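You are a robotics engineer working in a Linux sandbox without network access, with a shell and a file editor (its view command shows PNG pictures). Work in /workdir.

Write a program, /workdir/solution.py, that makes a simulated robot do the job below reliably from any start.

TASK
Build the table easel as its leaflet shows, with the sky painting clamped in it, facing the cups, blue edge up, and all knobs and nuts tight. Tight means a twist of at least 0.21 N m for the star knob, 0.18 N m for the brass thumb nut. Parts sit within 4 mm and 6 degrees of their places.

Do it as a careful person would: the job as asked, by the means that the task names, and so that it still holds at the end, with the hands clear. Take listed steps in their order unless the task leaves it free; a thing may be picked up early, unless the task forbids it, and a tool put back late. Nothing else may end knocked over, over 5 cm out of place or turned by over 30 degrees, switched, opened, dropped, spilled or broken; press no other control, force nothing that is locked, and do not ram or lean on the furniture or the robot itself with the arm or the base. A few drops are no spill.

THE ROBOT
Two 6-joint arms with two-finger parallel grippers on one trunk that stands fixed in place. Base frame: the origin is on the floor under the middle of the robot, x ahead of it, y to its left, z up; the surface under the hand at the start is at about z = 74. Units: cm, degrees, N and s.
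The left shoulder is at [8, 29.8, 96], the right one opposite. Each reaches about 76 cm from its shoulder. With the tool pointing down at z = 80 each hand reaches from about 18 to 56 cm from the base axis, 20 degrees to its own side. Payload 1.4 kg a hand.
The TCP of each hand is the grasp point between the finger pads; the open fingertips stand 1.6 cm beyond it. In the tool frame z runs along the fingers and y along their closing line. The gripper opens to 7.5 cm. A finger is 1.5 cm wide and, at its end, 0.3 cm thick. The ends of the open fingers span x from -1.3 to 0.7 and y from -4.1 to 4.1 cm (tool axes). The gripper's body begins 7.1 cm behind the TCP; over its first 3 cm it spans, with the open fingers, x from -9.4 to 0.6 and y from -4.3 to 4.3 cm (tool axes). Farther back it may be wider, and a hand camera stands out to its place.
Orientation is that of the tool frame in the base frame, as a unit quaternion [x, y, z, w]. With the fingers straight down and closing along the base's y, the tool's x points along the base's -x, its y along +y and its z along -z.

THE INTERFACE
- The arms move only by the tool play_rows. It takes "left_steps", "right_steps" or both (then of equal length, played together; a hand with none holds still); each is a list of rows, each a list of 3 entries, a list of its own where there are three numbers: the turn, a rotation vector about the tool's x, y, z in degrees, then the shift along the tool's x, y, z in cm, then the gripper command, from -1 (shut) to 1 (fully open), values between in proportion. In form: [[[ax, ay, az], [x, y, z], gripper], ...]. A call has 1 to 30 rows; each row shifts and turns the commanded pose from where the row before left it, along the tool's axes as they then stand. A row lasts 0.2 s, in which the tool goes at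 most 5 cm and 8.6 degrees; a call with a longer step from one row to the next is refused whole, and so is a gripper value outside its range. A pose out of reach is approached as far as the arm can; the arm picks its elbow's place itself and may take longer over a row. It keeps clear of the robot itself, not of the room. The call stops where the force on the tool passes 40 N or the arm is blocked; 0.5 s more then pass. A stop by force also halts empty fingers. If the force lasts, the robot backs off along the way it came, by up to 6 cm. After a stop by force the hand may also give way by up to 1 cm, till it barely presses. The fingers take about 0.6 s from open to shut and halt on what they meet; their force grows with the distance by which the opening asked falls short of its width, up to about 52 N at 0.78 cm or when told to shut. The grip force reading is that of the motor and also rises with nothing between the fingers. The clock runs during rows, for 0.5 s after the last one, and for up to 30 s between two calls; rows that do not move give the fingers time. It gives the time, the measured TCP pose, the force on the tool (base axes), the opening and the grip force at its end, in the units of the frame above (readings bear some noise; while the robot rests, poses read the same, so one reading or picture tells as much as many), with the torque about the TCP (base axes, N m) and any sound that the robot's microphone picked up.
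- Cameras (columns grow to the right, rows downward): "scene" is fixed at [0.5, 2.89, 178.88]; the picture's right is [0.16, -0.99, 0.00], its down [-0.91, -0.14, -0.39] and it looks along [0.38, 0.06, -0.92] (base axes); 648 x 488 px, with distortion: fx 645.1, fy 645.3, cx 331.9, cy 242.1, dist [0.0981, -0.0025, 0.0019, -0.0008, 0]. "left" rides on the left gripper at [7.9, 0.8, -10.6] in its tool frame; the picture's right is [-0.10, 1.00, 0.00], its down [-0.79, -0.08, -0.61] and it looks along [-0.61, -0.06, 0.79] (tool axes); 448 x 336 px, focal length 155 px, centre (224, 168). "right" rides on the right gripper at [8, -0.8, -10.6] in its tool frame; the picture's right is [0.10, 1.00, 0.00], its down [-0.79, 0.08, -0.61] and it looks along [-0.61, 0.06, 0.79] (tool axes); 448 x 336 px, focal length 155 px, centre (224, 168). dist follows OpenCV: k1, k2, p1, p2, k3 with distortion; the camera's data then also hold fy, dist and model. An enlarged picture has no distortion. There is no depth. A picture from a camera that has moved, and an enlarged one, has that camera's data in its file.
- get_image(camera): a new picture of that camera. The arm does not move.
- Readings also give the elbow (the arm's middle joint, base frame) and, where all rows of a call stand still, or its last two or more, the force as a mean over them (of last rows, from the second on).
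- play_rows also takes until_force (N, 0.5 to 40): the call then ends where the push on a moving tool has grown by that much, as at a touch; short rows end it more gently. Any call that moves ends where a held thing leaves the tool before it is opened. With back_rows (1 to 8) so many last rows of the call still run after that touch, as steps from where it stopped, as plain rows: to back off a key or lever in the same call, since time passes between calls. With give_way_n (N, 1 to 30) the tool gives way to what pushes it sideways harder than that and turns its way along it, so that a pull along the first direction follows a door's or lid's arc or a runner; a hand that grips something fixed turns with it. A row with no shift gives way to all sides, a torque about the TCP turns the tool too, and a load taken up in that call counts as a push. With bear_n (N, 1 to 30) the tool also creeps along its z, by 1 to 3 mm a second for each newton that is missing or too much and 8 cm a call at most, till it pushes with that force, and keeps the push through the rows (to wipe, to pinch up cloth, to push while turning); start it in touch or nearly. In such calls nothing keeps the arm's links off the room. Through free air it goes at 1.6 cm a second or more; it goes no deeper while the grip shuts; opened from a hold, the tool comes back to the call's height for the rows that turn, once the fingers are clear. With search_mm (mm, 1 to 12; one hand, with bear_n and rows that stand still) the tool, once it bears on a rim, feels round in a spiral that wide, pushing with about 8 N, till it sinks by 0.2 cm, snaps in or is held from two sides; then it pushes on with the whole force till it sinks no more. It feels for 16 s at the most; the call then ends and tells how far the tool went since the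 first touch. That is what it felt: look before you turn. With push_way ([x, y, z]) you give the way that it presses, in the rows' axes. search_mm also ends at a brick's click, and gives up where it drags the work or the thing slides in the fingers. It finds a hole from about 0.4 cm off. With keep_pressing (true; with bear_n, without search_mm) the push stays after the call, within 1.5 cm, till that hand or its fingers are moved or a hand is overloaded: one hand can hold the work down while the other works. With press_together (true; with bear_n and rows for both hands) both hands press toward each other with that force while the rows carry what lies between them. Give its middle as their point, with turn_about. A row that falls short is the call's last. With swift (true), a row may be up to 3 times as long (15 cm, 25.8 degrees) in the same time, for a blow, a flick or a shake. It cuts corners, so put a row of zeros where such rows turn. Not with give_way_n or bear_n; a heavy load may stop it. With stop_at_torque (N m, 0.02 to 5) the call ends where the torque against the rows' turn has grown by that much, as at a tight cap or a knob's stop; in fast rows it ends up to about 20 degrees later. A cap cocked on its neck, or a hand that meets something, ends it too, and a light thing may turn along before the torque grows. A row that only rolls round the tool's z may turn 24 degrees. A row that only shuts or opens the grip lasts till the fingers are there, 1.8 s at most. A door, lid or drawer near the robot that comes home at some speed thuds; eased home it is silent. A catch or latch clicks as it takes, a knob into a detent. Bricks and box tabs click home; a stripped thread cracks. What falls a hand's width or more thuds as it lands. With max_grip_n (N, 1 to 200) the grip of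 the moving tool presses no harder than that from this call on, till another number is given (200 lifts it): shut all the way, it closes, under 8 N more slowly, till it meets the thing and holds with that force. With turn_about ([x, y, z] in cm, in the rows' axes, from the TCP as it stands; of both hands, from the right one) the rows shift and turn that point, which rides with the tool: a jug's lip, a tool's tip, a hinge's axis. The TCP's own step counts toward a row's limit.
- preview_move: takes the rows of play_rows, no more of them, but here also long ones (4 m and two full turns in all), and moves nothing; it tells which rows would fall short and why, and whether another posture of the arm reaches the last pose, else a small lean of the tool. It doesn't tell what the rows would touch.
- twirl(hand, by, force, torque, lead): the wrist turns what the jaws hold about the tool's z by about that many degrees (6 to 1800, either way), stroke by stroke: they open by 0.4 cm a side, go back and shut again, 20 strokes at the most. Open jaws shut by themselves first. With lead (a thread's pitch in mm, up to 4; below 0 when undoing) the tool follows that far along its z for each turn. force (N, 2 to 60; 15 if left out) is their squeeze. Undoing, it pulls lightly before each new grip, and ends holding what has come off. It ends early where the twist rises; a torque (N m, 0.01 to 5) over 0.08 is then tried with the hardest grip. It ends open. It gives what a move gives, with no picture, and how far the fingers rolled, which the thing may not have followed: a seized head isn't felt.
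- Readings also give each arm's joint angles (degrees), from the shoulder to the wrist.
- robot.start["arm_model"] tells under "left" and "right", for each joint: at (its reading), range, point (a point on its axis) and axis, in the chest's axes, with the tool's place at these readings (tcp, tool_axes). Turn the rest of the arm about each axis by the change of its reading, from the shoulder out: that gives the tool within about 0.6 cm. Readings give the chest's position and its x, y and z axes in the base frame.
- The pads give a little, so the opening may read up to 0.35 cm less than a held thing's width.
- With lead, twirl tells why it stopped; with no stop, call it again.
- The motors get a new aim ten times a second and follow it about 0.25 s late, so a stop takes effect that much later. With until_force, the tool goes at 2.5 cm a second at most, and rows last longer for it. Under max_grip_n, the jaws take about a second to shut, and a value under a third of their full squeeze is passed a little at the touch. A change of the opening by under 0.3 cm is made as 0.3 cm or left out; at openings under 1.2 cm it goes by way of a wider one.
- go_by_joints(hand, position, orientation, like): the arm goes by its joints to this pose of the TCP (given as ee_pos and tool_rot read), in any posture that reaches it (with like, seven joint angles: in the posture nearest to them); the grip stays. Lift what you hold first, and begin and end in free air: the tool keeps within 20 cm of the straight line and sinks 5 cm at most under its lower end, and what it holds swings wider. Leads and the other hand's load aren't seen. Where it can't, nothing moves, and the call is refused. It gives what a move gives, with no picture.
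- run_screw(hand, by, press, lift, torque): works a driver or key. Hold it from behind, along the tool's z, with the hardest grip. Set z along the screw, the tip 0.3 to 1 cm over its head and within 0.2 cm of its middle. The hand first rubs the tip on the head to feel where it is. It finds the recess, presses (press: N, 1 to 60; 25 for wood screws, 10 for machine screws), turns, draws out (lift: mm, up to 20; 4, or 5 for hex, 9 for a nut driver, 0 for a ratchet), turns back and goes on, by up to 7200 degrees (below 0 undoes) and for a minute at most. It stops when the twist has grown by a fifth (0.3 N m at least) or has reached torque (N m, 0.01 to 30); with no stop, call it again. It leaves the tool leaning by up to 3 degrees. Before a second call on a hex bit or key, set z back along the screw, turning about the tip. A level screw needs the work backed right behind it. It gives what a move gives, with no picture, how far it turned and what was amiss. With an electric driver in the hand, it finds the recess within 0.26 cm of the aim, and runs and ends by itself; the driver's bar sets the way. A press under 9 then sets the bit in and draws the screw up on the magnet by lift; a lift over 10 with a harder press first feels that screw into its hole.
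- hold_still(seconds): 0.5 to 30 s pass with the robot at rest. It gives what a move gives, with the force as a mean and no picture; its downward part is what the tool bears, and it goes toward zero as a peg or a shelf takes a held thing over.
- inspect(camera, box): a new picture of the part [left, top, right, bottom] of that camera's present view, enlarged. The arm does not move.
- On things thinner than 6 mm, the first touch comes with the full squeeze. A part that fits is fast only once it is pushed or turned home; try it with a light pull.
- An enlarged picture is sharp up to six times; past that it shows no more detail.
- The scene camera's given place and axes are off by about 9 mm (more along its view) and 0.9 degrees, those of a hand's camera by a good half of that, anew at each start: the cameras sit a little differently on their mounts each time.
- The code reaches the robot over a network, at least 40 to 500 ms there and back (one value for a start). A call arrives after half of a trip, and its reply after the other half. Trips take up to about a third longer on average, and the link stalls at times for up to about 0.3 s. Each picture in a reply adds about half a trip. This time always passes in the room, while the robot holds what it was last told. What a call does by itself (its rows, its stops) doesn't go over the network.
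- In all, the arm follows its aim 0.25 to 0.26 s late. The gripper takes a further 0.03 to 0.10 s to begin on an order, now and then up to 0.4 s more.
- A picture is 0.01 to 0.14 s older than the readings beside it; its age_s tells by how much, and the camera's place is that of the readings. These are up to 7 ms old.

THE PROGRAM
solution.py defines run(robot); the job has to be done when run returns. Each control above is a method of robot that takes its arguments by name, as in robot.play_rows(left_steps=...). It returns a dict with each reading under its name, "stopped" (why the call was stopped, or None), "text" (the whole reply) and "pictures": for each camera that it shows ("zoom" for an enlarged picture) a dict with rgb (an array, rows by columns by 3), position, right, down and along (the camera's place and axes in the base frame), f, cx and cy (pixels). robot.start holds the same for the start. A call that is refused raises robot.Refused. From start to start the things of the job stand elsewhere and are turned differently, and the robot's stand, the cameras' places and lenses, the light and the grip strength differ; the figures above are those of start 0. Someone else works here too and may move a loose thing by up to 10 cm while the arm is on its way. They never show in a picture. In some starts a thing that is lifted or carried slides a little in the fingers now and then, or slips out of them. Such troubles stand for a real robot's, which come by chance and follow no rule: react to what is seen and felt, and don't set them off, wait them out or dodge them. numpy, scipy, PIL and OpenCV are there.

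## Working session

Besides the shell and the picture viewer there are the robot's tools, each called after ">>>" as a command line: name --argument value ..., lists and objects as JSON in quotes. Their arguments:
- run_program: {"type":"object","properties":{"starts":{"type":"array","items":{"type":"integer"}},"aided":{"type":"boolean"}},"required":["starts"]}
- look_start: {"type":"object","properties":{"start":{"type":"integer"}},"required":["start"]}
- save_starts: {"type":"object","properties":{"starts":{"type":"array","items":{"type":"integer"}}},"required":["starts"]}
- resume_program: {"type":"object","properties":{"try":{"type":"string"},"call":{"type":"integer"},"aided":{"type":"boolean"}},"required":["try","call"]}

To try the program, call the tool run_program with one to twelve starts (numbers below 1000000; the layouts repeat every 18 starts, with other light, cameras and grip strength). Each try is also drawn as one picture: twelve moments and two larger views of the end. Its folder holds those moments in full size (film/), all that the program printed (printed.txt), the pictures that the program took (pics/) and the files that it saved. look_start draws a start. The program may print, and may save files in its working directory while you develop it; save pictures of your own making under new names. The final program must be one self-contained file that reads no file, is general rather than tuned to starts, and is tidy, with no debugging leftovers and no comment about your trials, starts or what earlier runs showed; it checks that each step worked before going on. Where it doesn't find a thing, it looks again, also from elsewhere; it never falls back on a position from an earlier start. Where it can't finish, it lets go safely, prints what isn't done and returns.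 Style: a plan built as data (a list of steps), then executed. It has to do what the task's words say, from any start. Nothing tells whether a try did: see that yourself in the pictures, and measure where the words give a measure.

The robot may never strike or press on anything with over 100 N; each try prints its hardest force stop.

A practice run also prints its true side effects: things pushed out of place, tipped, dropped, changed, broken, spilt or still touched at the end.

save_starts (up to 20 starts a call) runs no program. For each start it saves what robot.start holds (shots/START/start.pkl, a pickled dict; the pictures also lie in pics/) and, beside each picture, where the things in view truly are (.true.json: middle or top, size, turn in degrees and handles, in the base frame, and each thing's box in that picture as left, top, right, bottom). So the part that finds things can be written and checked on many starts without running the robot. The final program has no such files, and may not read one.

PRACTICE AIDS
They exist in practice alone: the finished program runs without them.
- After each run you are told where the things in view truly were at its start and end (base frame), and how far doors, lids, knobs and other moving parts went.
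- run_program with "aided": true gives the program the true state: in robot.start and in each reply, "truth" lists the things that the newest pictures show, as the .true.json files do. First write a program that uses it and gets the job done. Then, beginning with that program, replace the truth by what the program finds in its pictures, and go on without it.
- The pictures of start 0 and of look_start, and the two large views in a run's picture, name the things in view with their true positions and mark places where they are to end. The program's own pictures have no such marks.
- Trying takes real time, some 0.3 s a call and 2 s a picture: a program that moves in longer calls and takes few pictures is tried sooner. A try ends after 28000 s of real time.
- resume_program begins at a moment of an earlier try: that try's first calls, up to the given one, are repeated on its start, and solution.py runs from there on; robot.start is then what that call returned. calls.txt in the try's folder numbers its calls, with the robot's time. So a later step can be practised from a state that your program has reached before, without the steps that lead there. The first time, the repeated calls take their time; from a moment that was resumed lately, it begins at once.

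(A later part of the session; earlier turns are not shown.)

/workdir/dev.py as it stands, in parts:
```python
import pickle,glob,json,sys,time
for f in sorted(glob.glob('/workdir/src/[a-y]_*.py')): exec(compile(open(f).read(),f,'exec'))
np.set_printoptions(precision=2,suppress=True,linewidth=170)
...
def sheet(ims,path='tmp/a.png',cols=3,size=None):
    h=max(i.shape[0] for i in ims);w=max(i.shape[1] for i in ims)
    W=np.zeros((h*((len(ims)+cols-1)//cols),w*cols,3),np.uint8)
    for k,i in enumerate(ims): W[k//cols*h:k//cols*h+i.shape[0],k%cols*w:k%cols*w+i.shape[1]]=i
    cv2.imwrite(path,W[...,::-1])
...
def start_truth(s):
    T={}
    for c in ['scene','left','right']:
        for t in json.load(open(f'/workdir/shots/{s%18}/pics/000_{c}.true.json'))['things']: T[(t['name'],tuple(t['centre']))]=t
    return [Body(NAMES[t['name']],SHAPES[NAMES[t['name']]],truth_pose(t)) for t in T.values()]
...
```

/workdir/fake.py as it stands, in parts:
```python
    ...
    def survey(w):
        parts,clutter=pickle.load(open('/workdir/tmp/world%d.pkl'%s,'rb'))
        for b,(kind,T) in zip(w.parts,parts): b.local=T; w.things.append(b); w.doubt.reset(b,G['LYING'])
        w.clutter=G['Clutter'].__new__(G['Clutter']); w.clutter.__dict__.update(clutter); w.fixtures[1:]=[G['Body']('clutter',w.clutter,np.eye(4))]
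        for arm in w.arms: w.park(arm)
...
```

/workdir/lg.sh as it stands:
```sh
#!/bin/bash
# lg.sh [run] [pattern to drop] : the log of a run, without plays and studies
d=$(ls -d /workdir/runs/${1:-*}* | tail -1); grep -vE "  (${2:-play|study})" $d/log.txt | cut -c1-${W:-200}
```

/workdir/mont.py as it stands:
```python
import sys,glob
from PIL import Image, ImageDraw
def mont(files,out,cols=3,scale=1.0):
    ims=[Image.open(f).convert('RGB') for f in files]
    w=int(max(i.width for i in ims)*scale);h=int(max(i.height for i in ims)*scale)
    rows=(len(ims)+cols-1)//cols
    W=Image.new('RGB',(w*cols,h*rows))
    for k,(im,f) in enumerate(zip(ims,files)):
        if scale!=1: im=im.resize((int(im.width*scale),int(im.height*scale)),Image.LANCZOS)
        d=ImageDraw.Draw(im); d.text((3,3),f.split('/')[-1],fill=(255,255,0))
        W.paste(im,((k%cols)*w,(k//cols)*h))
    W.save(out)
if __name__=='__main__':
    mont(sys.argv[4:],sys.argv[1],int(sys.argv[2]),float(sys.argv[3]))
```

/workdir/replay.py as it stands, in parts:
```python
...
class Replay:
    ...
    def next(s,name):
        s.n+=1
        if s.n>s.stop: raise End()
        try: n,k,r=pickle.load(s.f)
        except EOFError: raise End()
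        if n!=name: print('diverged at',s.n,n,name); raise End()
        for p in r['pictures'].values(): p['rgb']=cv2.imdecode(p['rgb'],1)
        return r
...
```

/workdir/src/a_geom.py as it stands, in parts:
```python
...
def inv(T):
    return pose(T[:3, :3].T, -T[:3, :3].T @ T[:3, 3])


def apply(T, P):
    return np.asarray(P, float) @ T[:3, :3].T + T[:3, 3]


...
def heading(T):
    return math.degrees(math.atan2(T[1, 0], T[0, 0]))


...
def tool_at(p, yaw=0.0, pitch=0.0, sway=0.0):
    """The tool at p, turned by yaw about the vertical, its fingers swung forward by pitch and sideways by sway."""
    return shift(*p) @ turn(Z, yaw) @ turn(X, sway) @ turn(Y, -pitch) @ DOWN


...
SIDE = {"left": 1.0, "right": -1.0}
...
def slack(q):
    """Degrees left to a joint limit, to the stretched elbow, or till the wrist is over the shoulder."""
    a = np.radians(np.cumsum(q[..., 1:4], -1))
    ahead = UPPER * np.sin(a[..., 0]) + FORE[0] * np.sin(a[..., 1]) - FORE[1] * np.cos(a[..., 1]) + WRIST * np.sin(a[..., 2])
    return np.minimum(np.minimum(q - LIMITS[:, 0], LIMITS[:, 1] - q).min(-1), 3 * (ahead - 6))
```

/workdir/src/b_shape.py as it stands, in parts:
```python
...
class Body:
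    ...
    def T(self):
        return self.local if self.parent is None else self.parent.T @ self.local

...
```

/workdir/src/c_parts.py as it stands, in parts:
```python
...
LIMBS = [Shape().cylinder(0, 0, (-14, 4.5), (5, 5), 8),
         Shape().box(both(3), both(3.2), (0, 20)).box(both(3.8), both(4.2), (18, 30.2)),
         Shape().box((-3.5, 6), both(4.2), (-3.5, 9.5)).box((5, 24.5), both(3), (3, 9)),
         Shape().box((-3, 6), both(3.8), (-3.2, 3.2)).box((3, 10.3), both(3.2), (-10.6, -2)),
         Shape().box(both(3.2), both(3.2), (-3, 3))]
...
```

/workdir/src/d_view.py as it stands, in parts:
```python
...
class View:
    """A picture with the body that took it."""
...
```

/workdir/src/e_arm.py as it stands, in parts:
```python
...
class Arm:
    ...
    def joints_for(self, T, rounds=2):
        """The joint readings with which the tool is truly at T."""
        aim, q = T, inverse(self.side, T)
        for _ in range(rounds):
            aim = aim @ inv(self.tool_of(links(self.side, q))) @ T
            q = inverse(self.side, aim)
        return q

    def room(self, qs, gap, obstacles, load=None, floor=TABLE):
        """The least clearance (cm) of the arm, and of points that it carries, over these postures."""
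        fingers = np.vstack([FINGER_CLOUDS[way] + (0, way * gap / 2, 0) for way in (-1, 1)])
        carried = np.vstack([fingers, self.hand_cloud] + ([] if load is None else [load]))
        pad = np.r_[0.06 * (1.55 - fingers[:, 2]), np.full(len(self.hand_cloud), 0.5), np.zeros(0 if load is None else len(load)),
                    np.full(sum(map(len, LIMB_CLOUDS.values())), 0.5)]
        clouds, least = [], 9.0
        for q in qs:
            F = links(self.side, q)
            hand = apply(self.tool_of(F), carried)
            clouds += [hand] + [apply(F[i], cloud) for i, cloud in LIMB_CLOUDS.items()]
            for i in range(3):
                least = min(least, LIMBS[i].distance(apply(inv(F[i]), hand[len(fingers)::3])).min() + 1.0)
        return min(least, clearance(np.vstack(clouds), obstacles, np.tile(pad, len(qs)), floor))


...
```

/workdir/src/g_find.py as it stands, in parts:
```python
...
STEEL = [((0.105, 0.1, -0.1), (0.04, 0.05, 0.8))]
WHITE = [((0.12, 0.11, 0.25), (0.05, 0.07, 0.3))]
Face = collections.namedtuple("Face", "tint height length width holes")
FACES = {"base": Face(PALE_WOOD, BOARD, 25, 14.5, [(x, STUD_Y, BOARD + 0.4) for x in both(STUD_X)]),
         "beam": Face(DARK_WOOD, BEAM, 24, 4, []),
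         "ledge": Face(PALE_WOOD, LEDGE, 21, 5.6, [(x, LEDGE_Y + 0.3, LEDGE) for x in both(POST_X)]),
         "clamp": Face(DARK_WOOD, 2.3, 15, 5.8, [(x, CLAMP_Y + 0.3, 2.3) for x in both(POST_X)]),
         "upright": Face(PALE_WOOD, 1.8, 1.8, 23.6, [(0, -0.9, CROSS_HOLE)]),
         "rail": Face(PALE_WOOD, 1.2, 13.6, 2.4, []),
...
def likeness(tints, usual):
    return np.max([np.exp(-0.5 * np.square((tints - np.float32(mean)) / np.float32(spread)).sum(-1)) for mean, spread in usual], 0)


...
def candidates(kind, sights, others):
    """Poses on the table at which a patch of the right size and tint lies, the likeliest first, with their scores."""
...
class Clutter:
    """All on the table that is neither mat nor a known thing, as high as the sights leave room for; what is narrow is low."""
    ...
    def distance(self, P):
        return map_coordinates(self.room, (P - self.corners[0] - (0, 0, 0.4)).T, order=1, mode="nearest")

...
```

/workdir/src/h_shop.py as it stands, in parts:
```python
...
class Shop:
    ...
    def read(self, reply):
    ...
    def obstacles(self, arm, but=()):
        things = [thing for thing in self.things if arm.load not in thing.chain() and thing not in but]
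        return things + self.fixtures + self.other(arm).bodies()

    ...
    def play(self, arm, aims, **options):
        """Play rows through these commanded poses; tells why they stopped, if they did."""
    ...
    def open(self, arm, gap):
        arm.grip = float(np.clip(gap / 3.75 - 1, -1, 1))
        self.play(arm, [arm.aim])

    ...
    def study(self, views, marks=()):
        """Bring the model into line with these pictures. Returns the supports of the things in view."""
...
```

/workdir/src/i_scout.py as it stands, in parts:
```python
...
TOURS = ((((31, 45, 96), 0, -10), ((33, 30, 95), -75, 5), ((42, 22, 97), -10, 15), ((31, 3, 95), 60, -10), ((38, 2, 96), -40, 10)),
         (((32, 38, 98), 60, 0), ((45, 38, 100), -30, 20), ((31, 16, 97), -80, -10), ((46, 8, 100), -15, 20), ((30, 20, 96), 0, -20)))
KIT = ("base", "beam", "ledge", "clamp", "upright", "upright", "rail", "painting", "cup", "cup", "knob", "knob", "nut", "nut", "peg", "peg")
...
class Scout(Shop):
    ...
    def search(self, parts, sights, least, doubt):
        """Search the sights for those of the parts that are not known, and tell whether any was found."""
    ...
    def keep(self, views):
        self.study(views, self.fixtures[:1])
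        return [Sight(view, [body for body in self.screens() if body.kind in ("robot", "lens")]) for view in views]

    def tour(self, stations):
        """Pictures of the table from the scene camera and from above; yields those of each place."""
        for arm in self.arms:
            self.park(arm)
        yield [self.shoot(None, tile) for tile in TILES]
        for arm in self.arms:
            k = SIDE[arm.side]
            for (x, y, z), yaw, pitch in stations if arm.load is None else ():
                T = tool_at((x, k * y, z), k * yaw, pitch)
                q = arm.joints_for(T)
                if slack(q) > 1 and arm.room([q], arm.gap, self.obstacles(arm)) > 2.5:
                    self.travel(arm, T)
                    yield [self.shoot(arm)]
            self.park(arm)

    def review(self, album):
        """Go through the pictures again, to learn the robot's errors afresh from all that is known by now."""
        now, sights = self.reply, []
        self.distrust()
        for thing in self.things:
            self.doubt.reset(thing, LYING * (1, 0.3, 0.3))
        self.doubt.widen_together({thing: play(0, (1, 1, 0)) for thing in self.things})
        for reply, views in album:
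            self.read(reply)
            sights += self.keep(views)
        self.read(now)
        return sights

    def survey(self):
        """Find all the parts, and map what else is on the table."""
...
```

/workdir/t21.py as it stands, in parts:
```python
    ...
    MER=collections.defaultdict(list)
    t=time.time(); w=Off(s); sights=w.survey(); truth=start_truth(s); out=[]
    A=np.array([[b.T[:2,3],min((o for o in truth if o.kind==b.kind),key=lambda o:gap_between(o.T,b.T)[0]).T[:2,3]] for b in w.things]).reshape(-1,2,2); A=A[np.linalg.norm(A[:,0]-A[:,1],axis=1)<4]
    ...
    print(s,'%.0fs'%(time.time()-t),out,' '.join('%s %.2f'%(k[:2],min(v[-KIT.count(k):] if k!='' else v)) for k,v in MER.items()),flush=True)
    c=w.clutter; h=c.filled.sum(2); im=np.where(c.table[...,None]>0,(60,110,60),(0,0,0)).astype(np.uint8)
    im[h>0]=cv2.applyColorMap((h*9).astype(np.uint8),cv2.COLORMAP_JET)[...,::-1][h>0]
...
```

View /workdir/tmp/a.png

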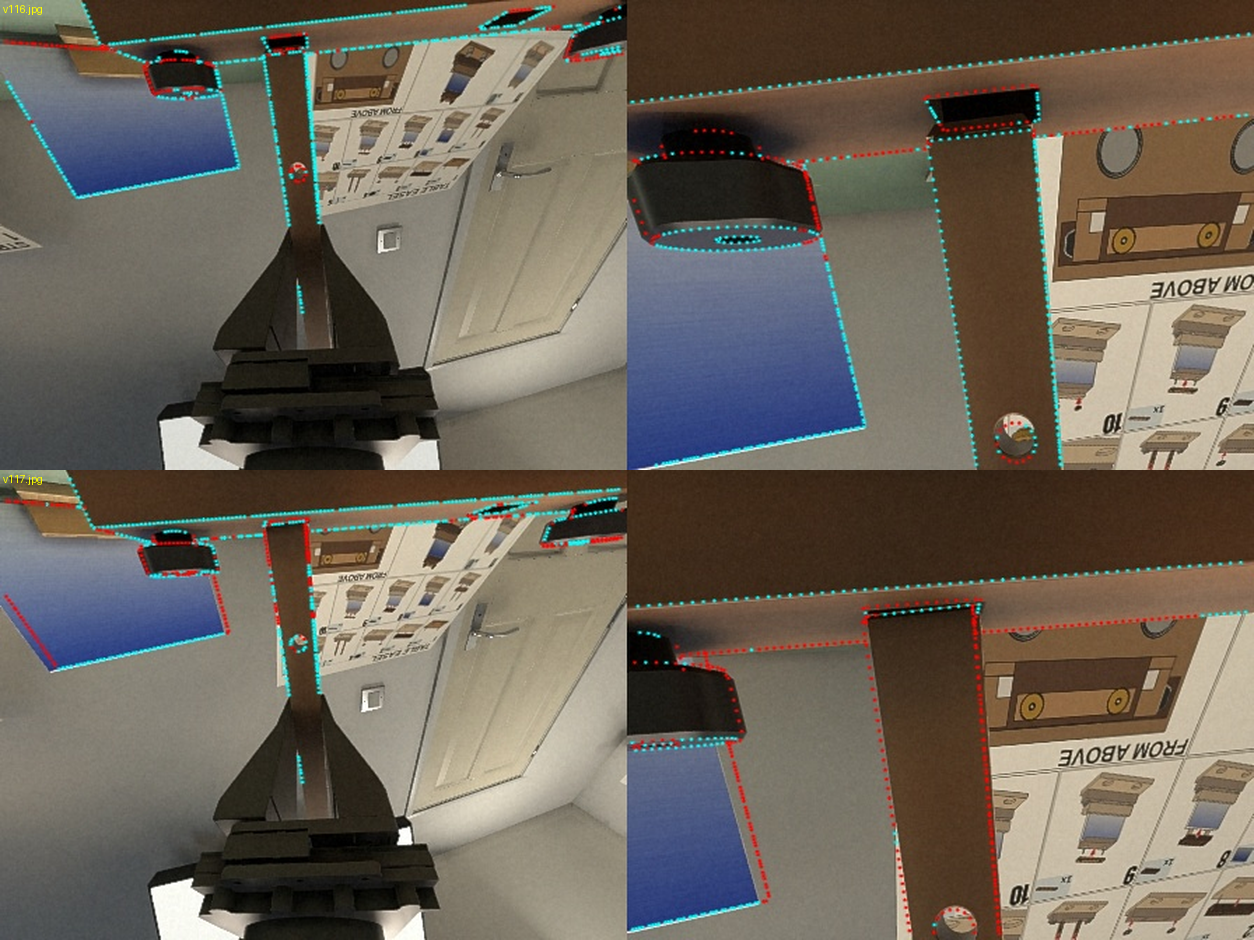

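```bash
cd /workdir && W=200 ./lg.sh 033_start66 play | head -48; python mont.py tmp/a.png 1 0.6 runs/033_start66/v001.jpg runs/033_start66/v002.jpg
```

```text
   0 #0 STEP 0 survey  cpu 0 real 0
  10 #8   study 1 robot 0.99/497
  10 #8 find base 1.19 [40.4 12.8 74. ] [ -0.   -0.  -91.5]
  10 #8 find beam 1.07 [21.6 13.6 74. ] [ 0.   0.  90.5]
  10 #8 find ledge 1.19 [35.6 39.6 74. ] [0.  0.  0.3]
  10 #8 find clamp 1.16 [ 39.6 -15.6  74. ] [ 0.   0.  82.5]
  10 #8 find upright 1.17 [22.6 34.4 74.9] [-69.3  69.3 -69.3]
  10 #8 find upright 1.15 [28.6  29.69 74.9 ] [-70.   68.2 -68.2]
  10 #8 find rail 1.18 [24.4 -9.2 74. ] [ 0.   0.  88.3]
  10 #8 find painting 0.46 [57.6 31.6 74.8] [ 0.   0.  88.4]
  10 #8   study 2 base 0.94/1127 beam 0.39/600 ledge 0.97/594 clamp 0.96/619 upright 0.94/457 upright 0.76/820 rail 0.98/463
  32 #10   study 3 base 0.89/174 clamp 0.97/116 rail 0.83/116 robot 1.00/51
  32 #10 find painting 0.41 [22.  -8.  74.8] [ -0.   -0.  -90.1]
  46 #13   study 4 base 0.81/31 clamp 0.67/89 rail 0.00/0 robot 0.99/135
  46 #13 find painting 0.38 [ 22.  -38.8  74.8] [  0.    0.  -87.2]
  50 #15   study 5 base 0.82/249 ledge 0.38/13 clamp 0.90/161 upright 0.81/32 upright 0.82/84
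  50 #15 find painting 0.98 [ 49.2 -20.4  74.8] [ -0.   -0.  -92.7]
  50 #15   study 6 base 0.84/250 ledge 0.38/13 clamp 0.90/162 upright 0.71/31 upright 0.82/83 painting 0.97/130
  55 #17   study 7 base 0.79/202 beam 0.94/202 ledge 0.62/68 clamp 0.96/123 upright 0.91/81 upright 0.57/75 rail 0.83/35 painting 0.62/176 robot 0.93/85
  62 #18   study 8 base 0.94/1124 beam 0.97/601 ledge 0.97/594 clamp 0.97/619 upright 0.94/457 upright 0.68/815 rail 0.98/463 painting 0.48/621 robot 0.99/501
  62 #18   study 9 base 0.88/174 clamp 0.97/118 rail 0.83/116 painting 0.53/73 robot 1.00/52
  62 #18   study 10 base 0.94/35 clamp 0.82/88 painting 0.03/60 robot 0.99/135
  62 #18   study 11 base 0.87/252 clamp 0.89/162 upright 0.74/31 upright 0.83/83 painting 0.59/121
  62 #18   study 12 base 0.80/201 beam 0.90/201 ledge 0.62/76 clamp 0.96/123 upright 0.94/85 upright 0.65/68 rail 0.97/36 painting 0.71/176 robot 0.95/82
  62 #18 find base 1.1 [40.58 14.27 74.  ] [ -0.   -0.  -91.4]
  62 #18 find beam 1.01 [21.97 15.06 74.  ] [ 0.   0.  90.3]
  62 #18 find ledge 1.09 [35.53 41.32 74.  ] [0.  0.  0.5]
  62 #18 find clamp 1.11 [ 39.58 -13.69  74.  ] [ 0.   0.  82.4]
  62 #18 find upright 1.08 [22.44 35.9  74.9 ] [-69.3  69.3 -69.3]
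  62 #18 find upright 0.95 [28.67 31.35 74.9 ] [-70.1  68.1 -68.1]
  62 #18 find rail 1.14 [24.36 -7.72 74.  ] [ 0.   0.  88.5]
  62 #18 find painting 0.92 [ 49.09 -14.92  74.8 ] [ -0.  -0. -92.]
  62 #18 find cup 0.88 [ 25.96 -21.01  74.  ] [0. 0. 0.]
  62 #18 find cup 0.77 [ 36.4  -27.78  74.  ] [0. 0. 0.]
  62 #18 find knob 0.82 [31.47 -6.25 74.  ] [0. 0. 0.]
  62 #18 find knob 0.84 [29.31 14.69 74.  ] [ 0.  0. -0.]
  62 #18 find nut 0.83 [55.01 13.26 74.  ] [ 0.  0. -0.]
  62 #18 find nut 0.72 [52.08  0.37 74.  ] [0. 0. 0.]
  62 #18 find peg 0.84 [60.27 -3.57 74.  ] [ 0.  0. -0.]
  62 #18 find peg 0.43 [ 37.5  -27.07  74.  ] [0. 0. 0.]
  62 #18   study 13 base 0.94/1127 beam 0.98/599 ledge 0.98/592 clamp 0.97/619 upright 0.94/457 upright 0.76/818 rail 0.98/462 painting 0.86/695 cup 0.67/102 knob 0.77/157 knob 0.81/79 nut 0.83/70 peg
  62 #18   study 14 base 0.88/174 clamp 0.96/116 rail 0.83/116 painting 0.95/92 cup 0.96/46 knob 0.84/37 nut 0.80/30 robot 1.00/53
  62 #18   study 15 base 0.96/27 clamp 0.84/89 painting 0.48/21 cup 1.00/30 knob 0.67/18 robot 0.99/134
  62 #18   study 16 base 0.88/252 ledge 0.33/12 clamp 0.90/162 upright 0.78/32 upright 0.86/83 painting 0.93/131 knob 0.88/49 nut 0.59/17
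  62 #18   study 17 base 0.80/199 beam 0.92/202 ledge 0.64/72 clamp 0.98/123 upright 0.94/83 upright 0.78/67 rail 0.92/36 painting 0.86/195 knob 0.62/50 knob 0.83/29 nut 0.53/17 peg 0.63/19 robot 0.96
  62 #18 find cup 0.7 [ 36.34 -27.26  74.  ] [0. 0. 0.]
  62 #18 find nut 0.59 [54.92 13.8  74.  ] [ 0.  0. -0.]
  62 #18 find peg 0.52 [28.7  14.35 74.  ] [ 0.  0. -0.]
```

View /workdir/tmp/a.png

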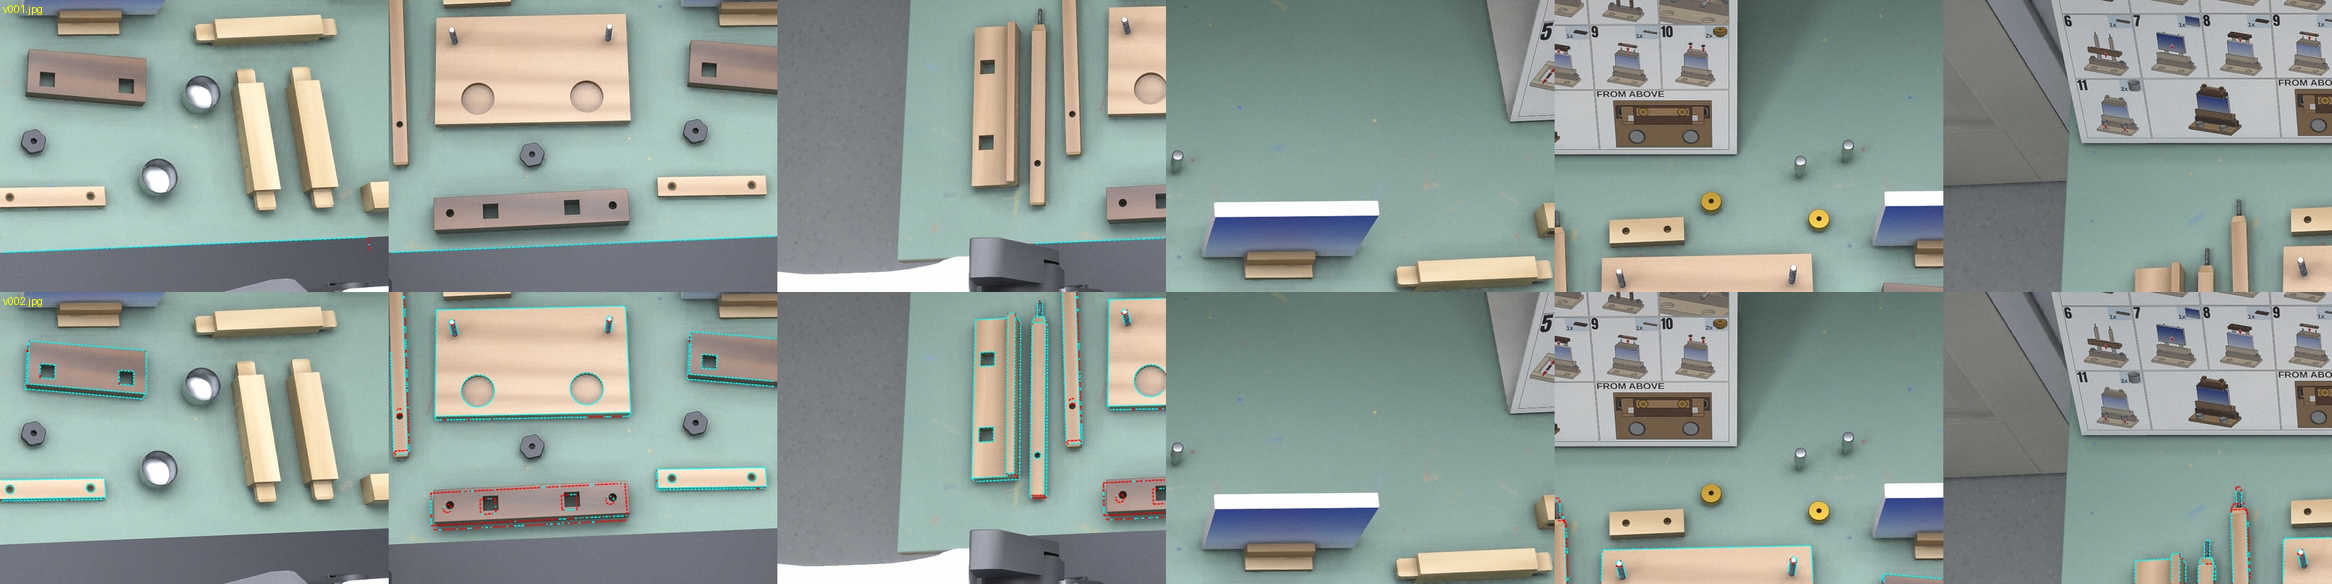

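```bash
cd /workdir && cat > surv.py <<'EOF'
exec(open('/workdir/dev.py').read())
def load(s):
    """the survey part of the replies of the latest try on start s that began with one"""
    for d in sorted(glob.glob('/workdir/runs/*_start%d'%s),reverse=True):
        L=open(d+'/log.txt').read()
        if d.split('/')[-1]>'033' and 'STEP 0' not in L: continue
        m=__import__('re').search(r'#(\d+) (STEP 1|TROUBLE)',L); last=int(m[1]) if m else 10**9
        f=open(d+'/replies.pkl','rb'); out=[]
        while len(out)<=last:
            try: n,k,r=pickle.load(f)
            except EOFError: break
            for p in r['pictures'].values(): p['rgb']=cv2.imdecode(p['rgb'],1)
            out.append((n,k,r))
        return out
def note(*a): pass
def fmt(T): return "%s %.0f"%(T[:3,3].round(1),heading(T))
class R0:
    def __init__(s,start): s.start=start
class Off(Scout):
    def __init__(w,s):
        w.L=load(s); super().__init__(R0(w.L[0][2])); w.i=1
    def tour(w,stations):
        scene=[]; hands=0
        while w.i<len(w.L):
            n,k,r=w.L[w.i]
            if n=='inspect' and k['camera']=='scene' and hands: return
            w.i+=1
            if n=='inspect' and k['camera']=='scene': scene.append(View(r['pictures']['zoom'],w.scene)); continue
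            if scene: yield scene; scene=[]
            if n=='play_rows': w.read(r)
            elif k['camera']!='scene':
                arm=w.arms[k['camera']=='right']; hands=1; yield [View(r['pictures'][arm.side],arm.camera)]
EOF
cat > t25.py <<'EOF'
exec(open('/workdir/surv.py').read())
for s in list(range(36,54))+[56,62,63,66]:
    w=Off(s); v=next(w.tour(0))[1]; lv=np.log(cv2.GaussianBlur(v.rgb,(0,0),.8).astype(np.float32)+6); t=np.dstack([lv[...,0]-lv[...,1],lv[...,2]-lv[...,1],lv[...,1]])[::3,::3]
    print(s,np.median(t[(t*(1,1,-1)<(-.05,-.01,-4.3)).all(-1)],0), w.scene.T[:3,3])
w=Off(66)
for arm in w.arms:
  for st in TOURS:
    k=SIDE[arm.side]
    for (x,y,z),yaw,pitch in st:
        q=arm.joints_for(tool_at((x,k*y,z),k*yaw,pitch)); print(arm.side,(x,y,z),yaw,pitch,q.round(),'slack %.0f room %.1f'%(slack(q),arm.room([q],7.5,w.fixtures)))
EOF
python t25.py
```

```text
36 [-0.08 -0.11  5.13] [ 13.78  72.11 160.76]
37 [-0.13 -0.07  5.34] [  9.13  20.73 211.64]
38 [-0.14 -0.07  5.13] [ 26.32  18.34 179.14]
39 [-0.14 -0.08  5.07] [ 28.16  -9.52 174.05]
40 [-0.12 -0.14  4.99] [-26.72 -72.07 225.67]
41 [-0.12 -0.12  5.2 ] [ 24.11   4.24 183.8 ]
42 [-0.15 -0.09  5.14] [ -0.48 -24.71 210.47]
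43 [-0.13 -0.07  5.29] [ -1.21  36.58 210.57]
44 [-0.14 -0.07  5.16] [ 19.25  35.61 181.85]
45 [-0.09 -0.15  5.19] [ 19.95  21.95 180.22]
46 [-0.11 -0.1   5.19] [ 15.6   30.52 174.72]
47 [-0.12 -0.14  5.19] [  9.34  72.21 148.36]
48 [-0.14 -0.12  4.94] [  0.23  86.09 189.72]
49 [-0.17 -0.04  5.08] [ 23.74  28.41 179.89]
50 [-0.11 -0.13  5.13] [ 17.72  90.67 114.88]
51 [-0.08 -0.14  5.19] [ 19.54 -27.06 172.87]
52 [-0.09 -0.13  5.24] [ -2.65   9.97 206.64]
53 [-0.11 -0.14  5.19] [ 26.69  22.86 176.66]
56 [-0.12 -0.1   5.18] [ 20.01  17.53 186.89]
62 [-0.14 -0.12  5.3 ] [  4.07  33.03 211.51]
63 [-0.09 -0.17  5.14] [ 19.46  26.49 179.59]
66 [-0.15 -0.04  5.25] [ -1.78  14.8  215.41]
left (31, 45, 96) 0 -10 [ 25.  21.  86.  81.   4. -25.] slack 7 room 2.3
left (33, 30, 95) -75 5 [ -6.   1. 109.  68.  -5. -69.] slack 20 room 2.2
left (42, 22, 97) -10 15 [-13.  17.  87.  61.   1.   2.] slack 27 room 2.4
left (31, 3, 95) 60 -10 [-36.  18.  93.  68. -10.  96.] slack 20 room 2.3
left (38, 2, 96) -40 10 [-41.  36.  60.  73.   0.   1.] slack 15 room 2.6
left (32, 38, 98) 60 0 [23.  7. 97. 76.  0. 37.] slack 12 room 2.5
left (45, 38, 100) -30 20 [ 13.  22.  73.  70. -14. -41.] slack 18 room 2.6
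left (31, 16, 97) -80 -10 [-39.  16.  90.  81.   7. -41.] slack 7 room 2.1
left (46, 8, 100) -15 20 [-29.  36.  53.  72.   5.  13.] slack 16 room 2.6
left (30, 20, 96) 0 -20 [-16.  24.  87.  89.  -6.  16.] slack -1 room 2.2
right (31, 45, 96) 0 -10 [-25.  21.  86.  81.  -4.  25.] slack 7 room 2.2
right (33, 30, 95) -75 5 [  6.   1. 109.  68.   5.  69.] slack 20 room 2.5
right (42, 22, 97) -10 15 [13. 17. 87. 61. -1. -2.] slack 27 room 2.5
right (31, 3, 95) 60 -10 [ 36.  18.  93.  68.  10. -96.] slack 20 room 3.0
right (38, 2, 96) -40 10 [41. 36. 60. 73. -0. -1.] slack 15 room 2.6
right (32, 38, 98) 60 0 [-23.   7.  97.  76.  -0. -37.] slack 12 room 2.4
right (45, 38, 100) -30 20 [-13.  22.  73.  70.  14.  41.] slack 18 room 2.1
right (31, 16, 97) -80 -10 [39. 16. 90. 81. -7. 41.] slack 7 room 2.6
right (46, 8, 100) -15 20 [ 29.  36.  53.  72.  -5. -13.] slack 16 room 2.6
right (30, 20, 96) 0 -20 [ 16.  24.  87.  89.   6. -16.] slack -1 room 2.3
```

```bash
cd /workdir && python - <<'EOF'
s=open('t21.py').read()
i=s.index('def fmt'); j=s.index('def note'); s=s[:i]+s[j:]
i=s.index('class Off'); j=s.index('ims=[]'); s=s[:i]+s[j:]
s=s.replace("t=time.time(); w=Off(s); sights=w.survey(); truth","t=time.time(); w=Off(s); SIGHTS=[]; rev=w.review\n    w.review=lambda album:(SIGHTS.append(rev(album)),SIGHTS[-1])[1]\n    try: w.survey()\n    except Trouble as e: print(s,e)\n    sights=SIGHTS[-1]; w.clutter=w.clutter or Clutter(sights,w.things); truth")
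s=s.replace("    c=w.clutter;","    pickle.dump(([(b.kind,b.T) for b in w.parts],w.clutter.__dict__),open('/workdir/tmp/w%d.pkl'%s,'wb'))\n    c=w.clutter;")
open('t21.py','w').write(s)
EOF
cat > t26.py <<'EOF'
exec(open('/workdir/surv.py').read())
s=int(sys.argv[1]); w=Off(s); views=next(w.tour(0)); S=w.keep(views); print(fmt(w.scene.T))
ims=[]
for kind in sys.argv[2:]:
    f=FACES[kind]; print(kind,[(round(float(a),2),fmt(T)) for a,T in candidates(kind,S,[])[:8]])
    for v in S[3:5]: ims.append((likeness(v.tints,f.tint)[...,None]*255*np.ones(3)).astype(np.uint8))
ims+=[v.rgb for v in S[3:5]]
sheet(ims,cols=2); print(S[3].tints[350,200],S[3].rgb[350,200],S[4].tints[268,410],S[4].tints[280,410],S[4].tints[288,408])
EOF
python t26.py 66 painting peg
```

```text
[ -1.5  14.8 215.5] -92
painting [(0.37, '[64.8  9.2 74. ] 174'), (0.35, '[57.6 31.6 74. ] 87'), (0.32, '[66.  47.6 74. ] 15'), (0.31, '[57.6 38.  74. ] 87'), (0.29, '[57.2 24.4 74. ] 87'), (0.28, '[ 66.8 -46.   74. ] 159'), (0.28, '[63.6 30.4 74. ] 33'), (0.28, '[62.4 41.2 74. ] 54')]
peg [(0.66, '[ 25.6 -24.   74. ] 0'), (0.63, '[ 36.4 -30.8  74. ] 0'), (0.55, '[60.4 -5.2 74. ] 0'), (0.54, '[27.6 13.2 74. ] 0'), (0.53, '[ 27.2 -22.4  74. ] 0'), (0.51, '[31.6 -7.6 74. ] 0'), (0.5, '[58.4  0.8 74. ] 0'), (0.5, '[ 35.6 -27.6  74. ] 0')]
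[0.18 0.05 0.49] [254 252 253] [0.14 0.1  0.17] [-0.03 -0.01 -0.24] [-0.02 -0.   -0.27]
```

View /workdir/tmp/a.png

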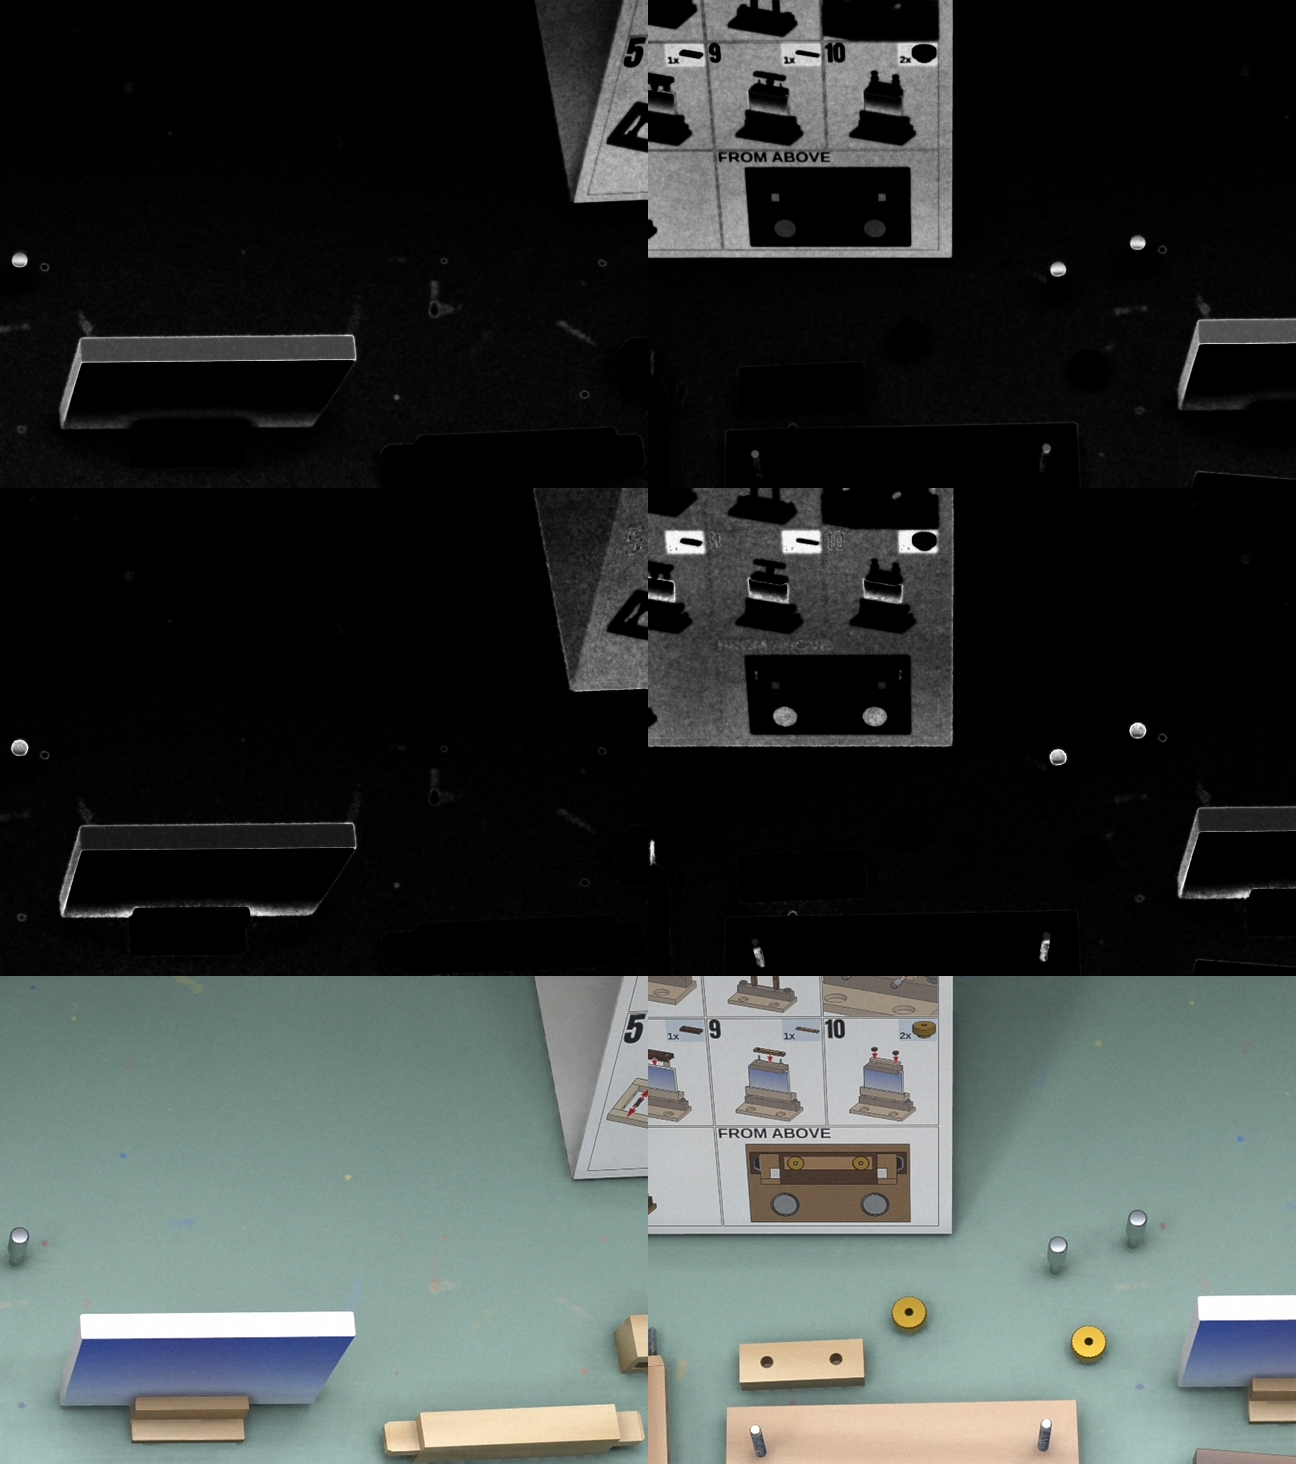

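```bash
cd /workdir && python - <<'EOF'
def sub(f,a,b):
    p='/workdir/src/'+f; s=open(p).read(); assert s.count(a)==1,(f,a,s.count(a)); open(p,'w').write(s.replace(a,b))
sub('g_find.py',"WHITE = [((0.12, 0.11, 0.25), (0.05, 0.07, 0.3))]","WHITE = [((0.12, 0.11, 0.25), (0.05, 0.07, 0.3)), ((0.14, 0.09, 0.5), (0.08, 0.1, 0.2))]")
sub('e_arm.py',"least = min(least, LIMBS[i].distance(apply(inv(F[i]), hand[len(fingers)::3])).min() + 1.0)","least = min(least, 2 * LIMBS[i].distance(apply(inv(F[i]), hand[len(fingers)::3])).min() + 1.0)")
sub('i_scout.py',"((30, 20, 96), 0, -20)","((30, 20, 96), 0, -12)")
sub('i_scout.py',"self.obstacles(arm)) > 2.5:","self.obstacles(arm)) > 2.2:")
sub('i_scout.py',"{thing: play(0, (1, 1, 0)) for thing","{thing: play(0, (2, 2, 0)) for thing")
EOF
cat > sub.py <<'EOF'
def sub(f,a,b):
    import glob
    p=glob.glob('/workdir/src/'+f+'*')[0]; s=open(p).read(); assert s.count(a)==1,(f,a,s.count(a)); open(p,'w').write(s.replace(a,b))
def cut(f,a,b,new):
    """replace from the start of a up to (not including) b"""
    import glob
    p=glob.glob('/workdir/src/'+f+'*')[0]; s=open(p).read(); assert s.count(a)==1,(f,a,s.count(a)); i=s.index(a); j=s.index(b,i+1) if b else len(s); open(p,'w').write(s[:i]+new+s[j:])
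EOF
OMP_NUM_THREADS=1 python t21.py 66 | grep -vE "^try (base|beam|ledge|clamp|upright|rail)" | cut -c1-220 | tail -75
```

```text
try cup 0.28 0.18 [ 16.  -34.9  74. ] -0
try cup 0.28 0.19 [ 15.9 -29.7  74. ] -0
try cup 0.27 0.16 [ 15.9 -40.3  74. ] -0
try cup 0.26 0.15 [ 16.  -11.1  74. ] -0
try cup 0.24 0.33 [ 65.6 -45.8  74. ] -0
try cup 0.24 0.23 [ 15.9 -45.9  74. ] -0
try cup 0.23 0.31 [16.1  9.3 74. ] 0
try cup 0.22 0.38 [ 65.6 -48.   74. ] 0
find cup 0.55 [ 25.9 -19.3  74. ] 0
try knob 0.39 0.23 [ 15.5 -28.5  74. ] -0
try knob 0.37 0.24 [ 15.8 -30.7  74. ] -0
try knob 0.37 0.67 [29.2 17.1 74. ] 0
try knob 0.35 0.55 [31.4 -3.8 74. ] 0
try knob 0.2 0.23 [56.6 57.2 74. ] 0
try knob 0.17 0.14 [ 15.4 -13.1  74. ] -0
try knob 0.16 0.08 [ 15.8 -50.   74. ] -0
try knob 0.16 0.17 [41.9 57.  74. ] 0
try knob 0.15 0.23 [45.3 57.1 74. ] -0
try knob 0.15 0.19 [28.2 57.  74. ] 0
find knob 0.67 [29.2 17.1 74. ] 0
try knob 0.39 0.23 [ 15.5 -28.5  74. ] 0
try knob 0.37 0.24 [ 15.8 -30.7  74. ] -0
try knob 0.35 0.55 [31.4 -3.8 74. ] 0
try knob 0.2 0.24 [56.6 57.  74. ] -0
try knob 0.17 0.14 [ 15.6 -13.2  74. ] 0
try knob 0.16 0.08 [ 15.8 -50.   74. ] -0
try knob 0.16 0.17 [41.9 57.  74. ] 0
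try knob 0.15 0.23 [45.3 57.1 74. ] 0
try knob 0.15 0.19 [28.2 57.  74. ] 0
try knob 0.15 0.16 [32.3 57.  74. ] -0
find knob 0.55 [31.4 -3.8 74. ] 0
try nut 0.34 0.41 [51.7  2.3 74. ] -0
try nut 0.3 0.39 [ 25.6 -18.9  74. ] -0
try nut 0.29 0.4 [54.6 14.9 74. ] -0
try nut 0.22 0.37 [62.4 12.8 74. ] 0
try nut 0.17 0.27 [ 36.6 -32.2  74. ] 0
try nut 0.16 0.29 [63.6 30.7 74. ] 0
try nut 0.15 0.28 [63.2 28.9 74. ] -0
try nut 0.14 0.29 [ 65.6 -46.   74. ] 0
try nut 0.14 0.68 [54.  -7.8 74. ] 0
try nut 0.12 0.25 [ 36.6 -39.7  74. ] 0
find nut 0.68 [54.  -7.8 74. ] 0
try nut 0.34 0.4 [51.6  2.2 74. ] 0
try nut 0.3 0.39 [ 25.6 -18.9  74. ] -0
try nut 0.29 0.41 [54.6 15.  74. ] 0
try nut 0.22 0.37 [62.4 12.8 74. ] -0
try nut 0.17 0.27 [ 36.6 -32.2  74. ] 0
try nut 0.16 0.29 [63.6 30.7 74. ] 0
try nut 0.15 0.28 [63.2 28.9 74. ] -0
try nut 0.14 0.29 [ 65.6 -46.   74. ] 0
try nut 0.12 0.25 [ 36.6 -39.7  74. ] 0
try nut 0.12 0.31 [ 46.5 -15.2  74. ] -0
find nut 0.41 [54.6 15.  74. ] 0
try peg 0.5 0.24 [ 17.1 -29.2  74. ] 0
try peg 0.48 0.26 [16.7 35.1 74. ] 0
try peg 0.46 0.41 [ 27.1 -18.   74. ] -0
try peg 0.45 0.34 [ 16.3 -32.4  74. ] -0
try peg 0.44 0.23 [17.4 37.2 74. ] -0
try peg 0.44 0.28 [ 17.1 -43.4  74. ] -0
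try peg 0.44 0.21 [17.1 41.5 74. ] 0
try peg 0.44 0.23 [ 16.9 -40.5  74. ] -0
try peg 0.43 0.18 [16.9 39.3 74. ] -0
try peg 0.42 0.26 [17.   7.2 74. ] 0
find peg 0.41 [ 27.1 -18.   74. ] -0
study base 0.94/1123 beam 0.98/599 clamp 0.97/618 rail 0.98/462 painting 0.86/694 ledge 0.53/581 upright 0.94/457 cup 0.76/102 knob 0.77/79 robot 1.00/488
study base 0.88/175 clamp 0.94/117 rail 0.84/116 painting 0.95/92 cup 0.75/32 robot 1.00/53
study base 0.96/27 clamp 0.83/88 painting 0.45/20 cup 0.81/37 robot 1.00/133
study base 0.92/251 clamp 0.90/162 painting 0.90/132 ledge 0.27/15 upright 0.55/44 cup 0.46/54
study base 0.81/198 beam 0.90/202 clamp 0.96/123 rail 0.86/36 painting 0.87/195 ledge 0.36/73 upright 0.94/85 knob 0.83/29 robot 0.89/74
study base 0.95/1166 beam 0.98/666 clamp 0.97/772 rail 0.98/412 painting 0.90/668 ledge 0.52/596 upright 0.93/464 cup 0.78/101 knob 0.77/94 robot 1.00/500
study base 0.86/189 beam 1.00/19 ledge 0.25/143 upright 0.73/141 robot 1.00/80
study base 0.90/153 clamp 0.95/96 rail 0.97/74 painting 0.87/102 ledge 0.96/46 upright 0.87/76 cup 0.89/53 knob 0.73/26
study base 0.92/252 clamp 1.00/47 painting 0.82/173 ledge 0.28/53 upright 0.64/80 knob 1.00/7
66 not found: upright, cup, knob, nut, peg, peg
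66 92s ['gauge [-0.1  0.2] 0.1 1.002', 'ledge OFF 1.4 -0', 'upright MISSING', 'cup MISSING', 'knob MISSING', 'nut OFF 10.9 0', 'nut MISSING', 'peg MISSING', 'peg MISSING'] ba 0.93 be 0.97 le 0.74 cl 0.82 up 0.60 ra 1.06 
```

```bash
cd /workdir && python - <<'EOF'
exec(open('sub.py').read())
sub('i_scout',"""        for reply, views in album:
            self.read(reply)
            sights += self.keep(views)
""","""        for reply, views in album:
            self.read(reply)
            self.study(views, self.fixtures[:1])
        for reply, views in album:
            self.read(reply)
            sights += self.keep(views)
""")
EOF
export OMP_NUM_THREADS=1; (python t21.py 66 63 | cut -c1-260 & python t21.py 62 | grep -E "^(try|find) nut|^62" | cut -c1-220 | tail -30; wait)
```

```text
try nut 0.52 0.83 [52.9  0.8 74. ] -0
try nut 0.5 0.8 [56.4 12.7 74. ] 0
try nut 0.27 0.25 [ 38.3 -33.2  74. ] -0
try nut 0.25 0.47 [62.5 13.  74. ] 0
try nut 0.24 0.31 [62.9 32.2 74. ] -0
try nut 0.22 0.36 [63.7 52.2 74. ] 0
try nut 0.22 0.29 [ 24.8 -47.6  74. ] 0
try nut 0.18 0.29 [63.2 40.9 74. ] -0
try nut 0.18 0.47 [ 32.3 -15.9  74. ] 0
try nut 0.17 0.5 [ 53.  -12.5  74. ] 0
find nut 0.83 [52.9  0.8 74. ] -0
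try nut 0.5 0.8 [56.4 12.7 74. ] 0
try nut 0.27 0.24 [ 38.2 -33.2  74. ] -0
try nut 0.25 0.46 [62.5 13.  74. ] 0
try nut 0.24 0.31 [62.9 32.2 74. ] -0
try nut 0.22 0.47 [64.2 51.5 74. ] 0
try nut 0.22 0.29 [ 24.8 -47.6  74. ] -0
try nut 0.18 0.28 [63.2 40.9 74. ] -0
try nut 0.18 0.46 [ 32.3 -15.9  74. ] 0
try nut 0.17 0.74 [ 52.9 -12.   74. ] -0
try nut 0.17 0.28 [ 39.7 -39.2  74. ] -0
find nut 0.8 [56.4 12.7 74. ] 0
62 38s ['gauge [-0.3 -0.7] 0.0 1.002'] ba 1.10 be 1.08 le 1.13 cl 1.09 up 1.20 ra 1.13 pa 1.07 cu 0.73 kn 0.83 nu 0.80 pe 0.80
66 not found: peg
66 73s ['gauge [-0.   0.2] 0.1 1.002', 'peg MISSING'] ba 1.18 be 1.12 le 1.19 cl 1.16 up 1.03 ra 1.20 pa 1.11 cu 0.89 kn 0.92 nu 0.75 pe 0.28
63 39s ['gauge [0. 0.] 0.0 1.001'] ba 1.16 be 0.95 le 1.09 cl 1.19 up 1.05 ra 1.07 pa 1.14 cu 0.94 kn 0.99 nu 0.73 pe 0.51
```

```bash
cd /workdir && W=170 ./lg.sh 033_start62 | sed -n 10,26p; python - <<'EOF'
exec(open('/workdir/surv.py').read())
L=load(62); print([(t['name'],t['centre']) for t in L[0][2]['truth']][:6]); print([(b.kind,b.T[:3,3]) for b in start_truth(62)][:6]); print({k:v for k,v in L[0][2].items() if 'chest' in k or 'ee_pos' in k})
print(pickle.load(open('shots/8/start.pkl','rb'))['chest position'])
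EOF
grep -n "TROUBLE" -B12 runs/033_start62/log.txt | sed -n 1,14p | cut -c1-200
```

```text
  59 #20 find base 0.98 [38.79 15.08 74.  ] [  0.    0.  -84.6]
  59 #20 find beam 0.98 [24.3  16.47 74.  ] [ 0.  0. 84.]
  59 #20 find ledge 1.11 [33.22 43.41 74.  ] [ 0.   0.  -6.1]
  59 #20 find clamp 1.06 [ 40.97 -12.1   74.  ] [ -0.  -0. -90.]
  59 #20 find upright 1.18 [30.05 31.79 74.9 ] [-68.4  70.6 -70.6]
  59 #20 find upright 1.19 [23.88 36.73 74.9 ] [-69.3  69.3 -69.3]
  59 #20 find rail 1.07 [23.75 -9.52 74.  ] [ 0.   0.  80.1]
  59 #20 find painting 1.03 [ 51.28 -16.43  74.8 ] [  0.    0.  -69.7]
  59 #20 find cup 0.81 [ 28.35 -24.47  74.  ] [0. 0. 0.]
  59 #20 find cup 0.69 [ 32.25 -16.35  74.  ] [0. 0. 0.]
  59 #20 find knob 0.86 [61.71 -0.06 74.  ] [ 0.  0. -0.]
  59 #20 find knob 0.84 [31.66 -3.61 74.  ] [ 0.  0. -0.]
  59 #20 find nut 0.75 [56.43 12.19 74.  ] [ 0.  0. -0.]
  59 #20 find peg 0.86 [57.67 25.13 74.  ] [0. 0. 0.]
  59 #20 find peg 0.83 [48.25 48.4  74.  ] [0. 0. 0.]
  59 #20 find cup 0.77 [ 32.25 -16.67  74.  ] [0. 0. 0.]
  59 #20 find nut 0.8 [52.88 -0.01 74.  ] [0. 0. 0.]
[('easel base', [42.3, 16.6, 77.5]), ('foot beam', [27.9, 18.0, 75.8]), ('easel upright', [46.7, 32.9, 74.9]), ('ledge peg', [61.1, 26.6, 76.4]), ('dipper cup', [31.9, -22.8, 75.7]), ('easel upright', [40.6, 38.2, 74.9])]
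[('base', array([42.3, 16.6, 74. ])), ('beam', array([27.9, 18. , 74. ])), ('upright', array([33.61, 33.36, 74.9 ])), ('peg', array([61.1, 26.7, 74. ])), ('cup', array([ 31.9, -22.8,  74. ])), ('upright', array([27.5, 38.2, 74.9]))]
{'left_ee_pos': [31.1, 24.6, 101.98], 'right_ee_pos': [26.81, -5.77, 96.55], 'chest position': [0.0, -0.02, 96.0], 'chest axes': [[1.0, 0.0, 0.0], [0.0, 1.0, 0.0], [0.0, 0.0, 1.0]]}
[0.0, -0.03, 96.0]
506- 859 #381   study 95 base 0.81/149 beam 0.85/119 ledge 0.96/346 clamp 0.76/17 upright 0.92/74 upright 0.99/139 painting 0.98/51 knob 0.66/32 knob 0.63/43 nut 0.75/8
507- 859 #381 relay nut inf 0.8
508- 859 #381 shift nut left 0 [33. -3. 74.] [  0.   0. -45.]
509- 861 #382   play l 1  [35.84 49.98 80.42] F [0.1, 0.2, -1.1] M [0.0, 0.01, 0.03] gap 3.98 
510- 868 #383   play l 30  [54.3   2.8  93.82] F [3.1, -1.1, 0.8] M [-0.03, -0.02, 0.01] gap 3.98 
511- 870 #384   play l 6  [56.02  1.28 82.25] F [3.3, -0.9, 0.4] M [0.01, 0.05, -0.05] gap 3.98 
512- 870 #386   study 96 base 0.96/105 beam 0.98/87 clamp 0.93/227 painting 0.81/95 knob 0.77/198 nut 0.97/29 nut 0.97/93
513- 874 #387   play l 15  [55.98  0.89 79.1 ] F [5.8, -2.2, -0.5] M [0.03, 0.07, -0.01] gap 3.98 
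514- 877 #388   play l 10  [56.24  1.34 78.7 ] F [4.6, -2.2, 0.3] M [0.03, -0.01, -0.01] gap 3.98 
515- 880 #389   play l 10  [56.13  1.21 78.9 ] F [-4.8, 2.0, -0.8] M [0.01, -0.03, -0.02] gap 3.98 
516- 880 #391   study 97 base 0.97/58 beam 0.98/86 clamp 0.89/185 painting 0.86/92 knob 0.77/168 nut 0.99/72
517- 880 #391   study 98 base 0.97/58 beam 0.99/87 clamp 0.90/186 painting 0.85/92 knob 0.76/167 nut 0.99/72
518: 880 #391 TROUBLE lay_ready the nut is not where it was
--
```

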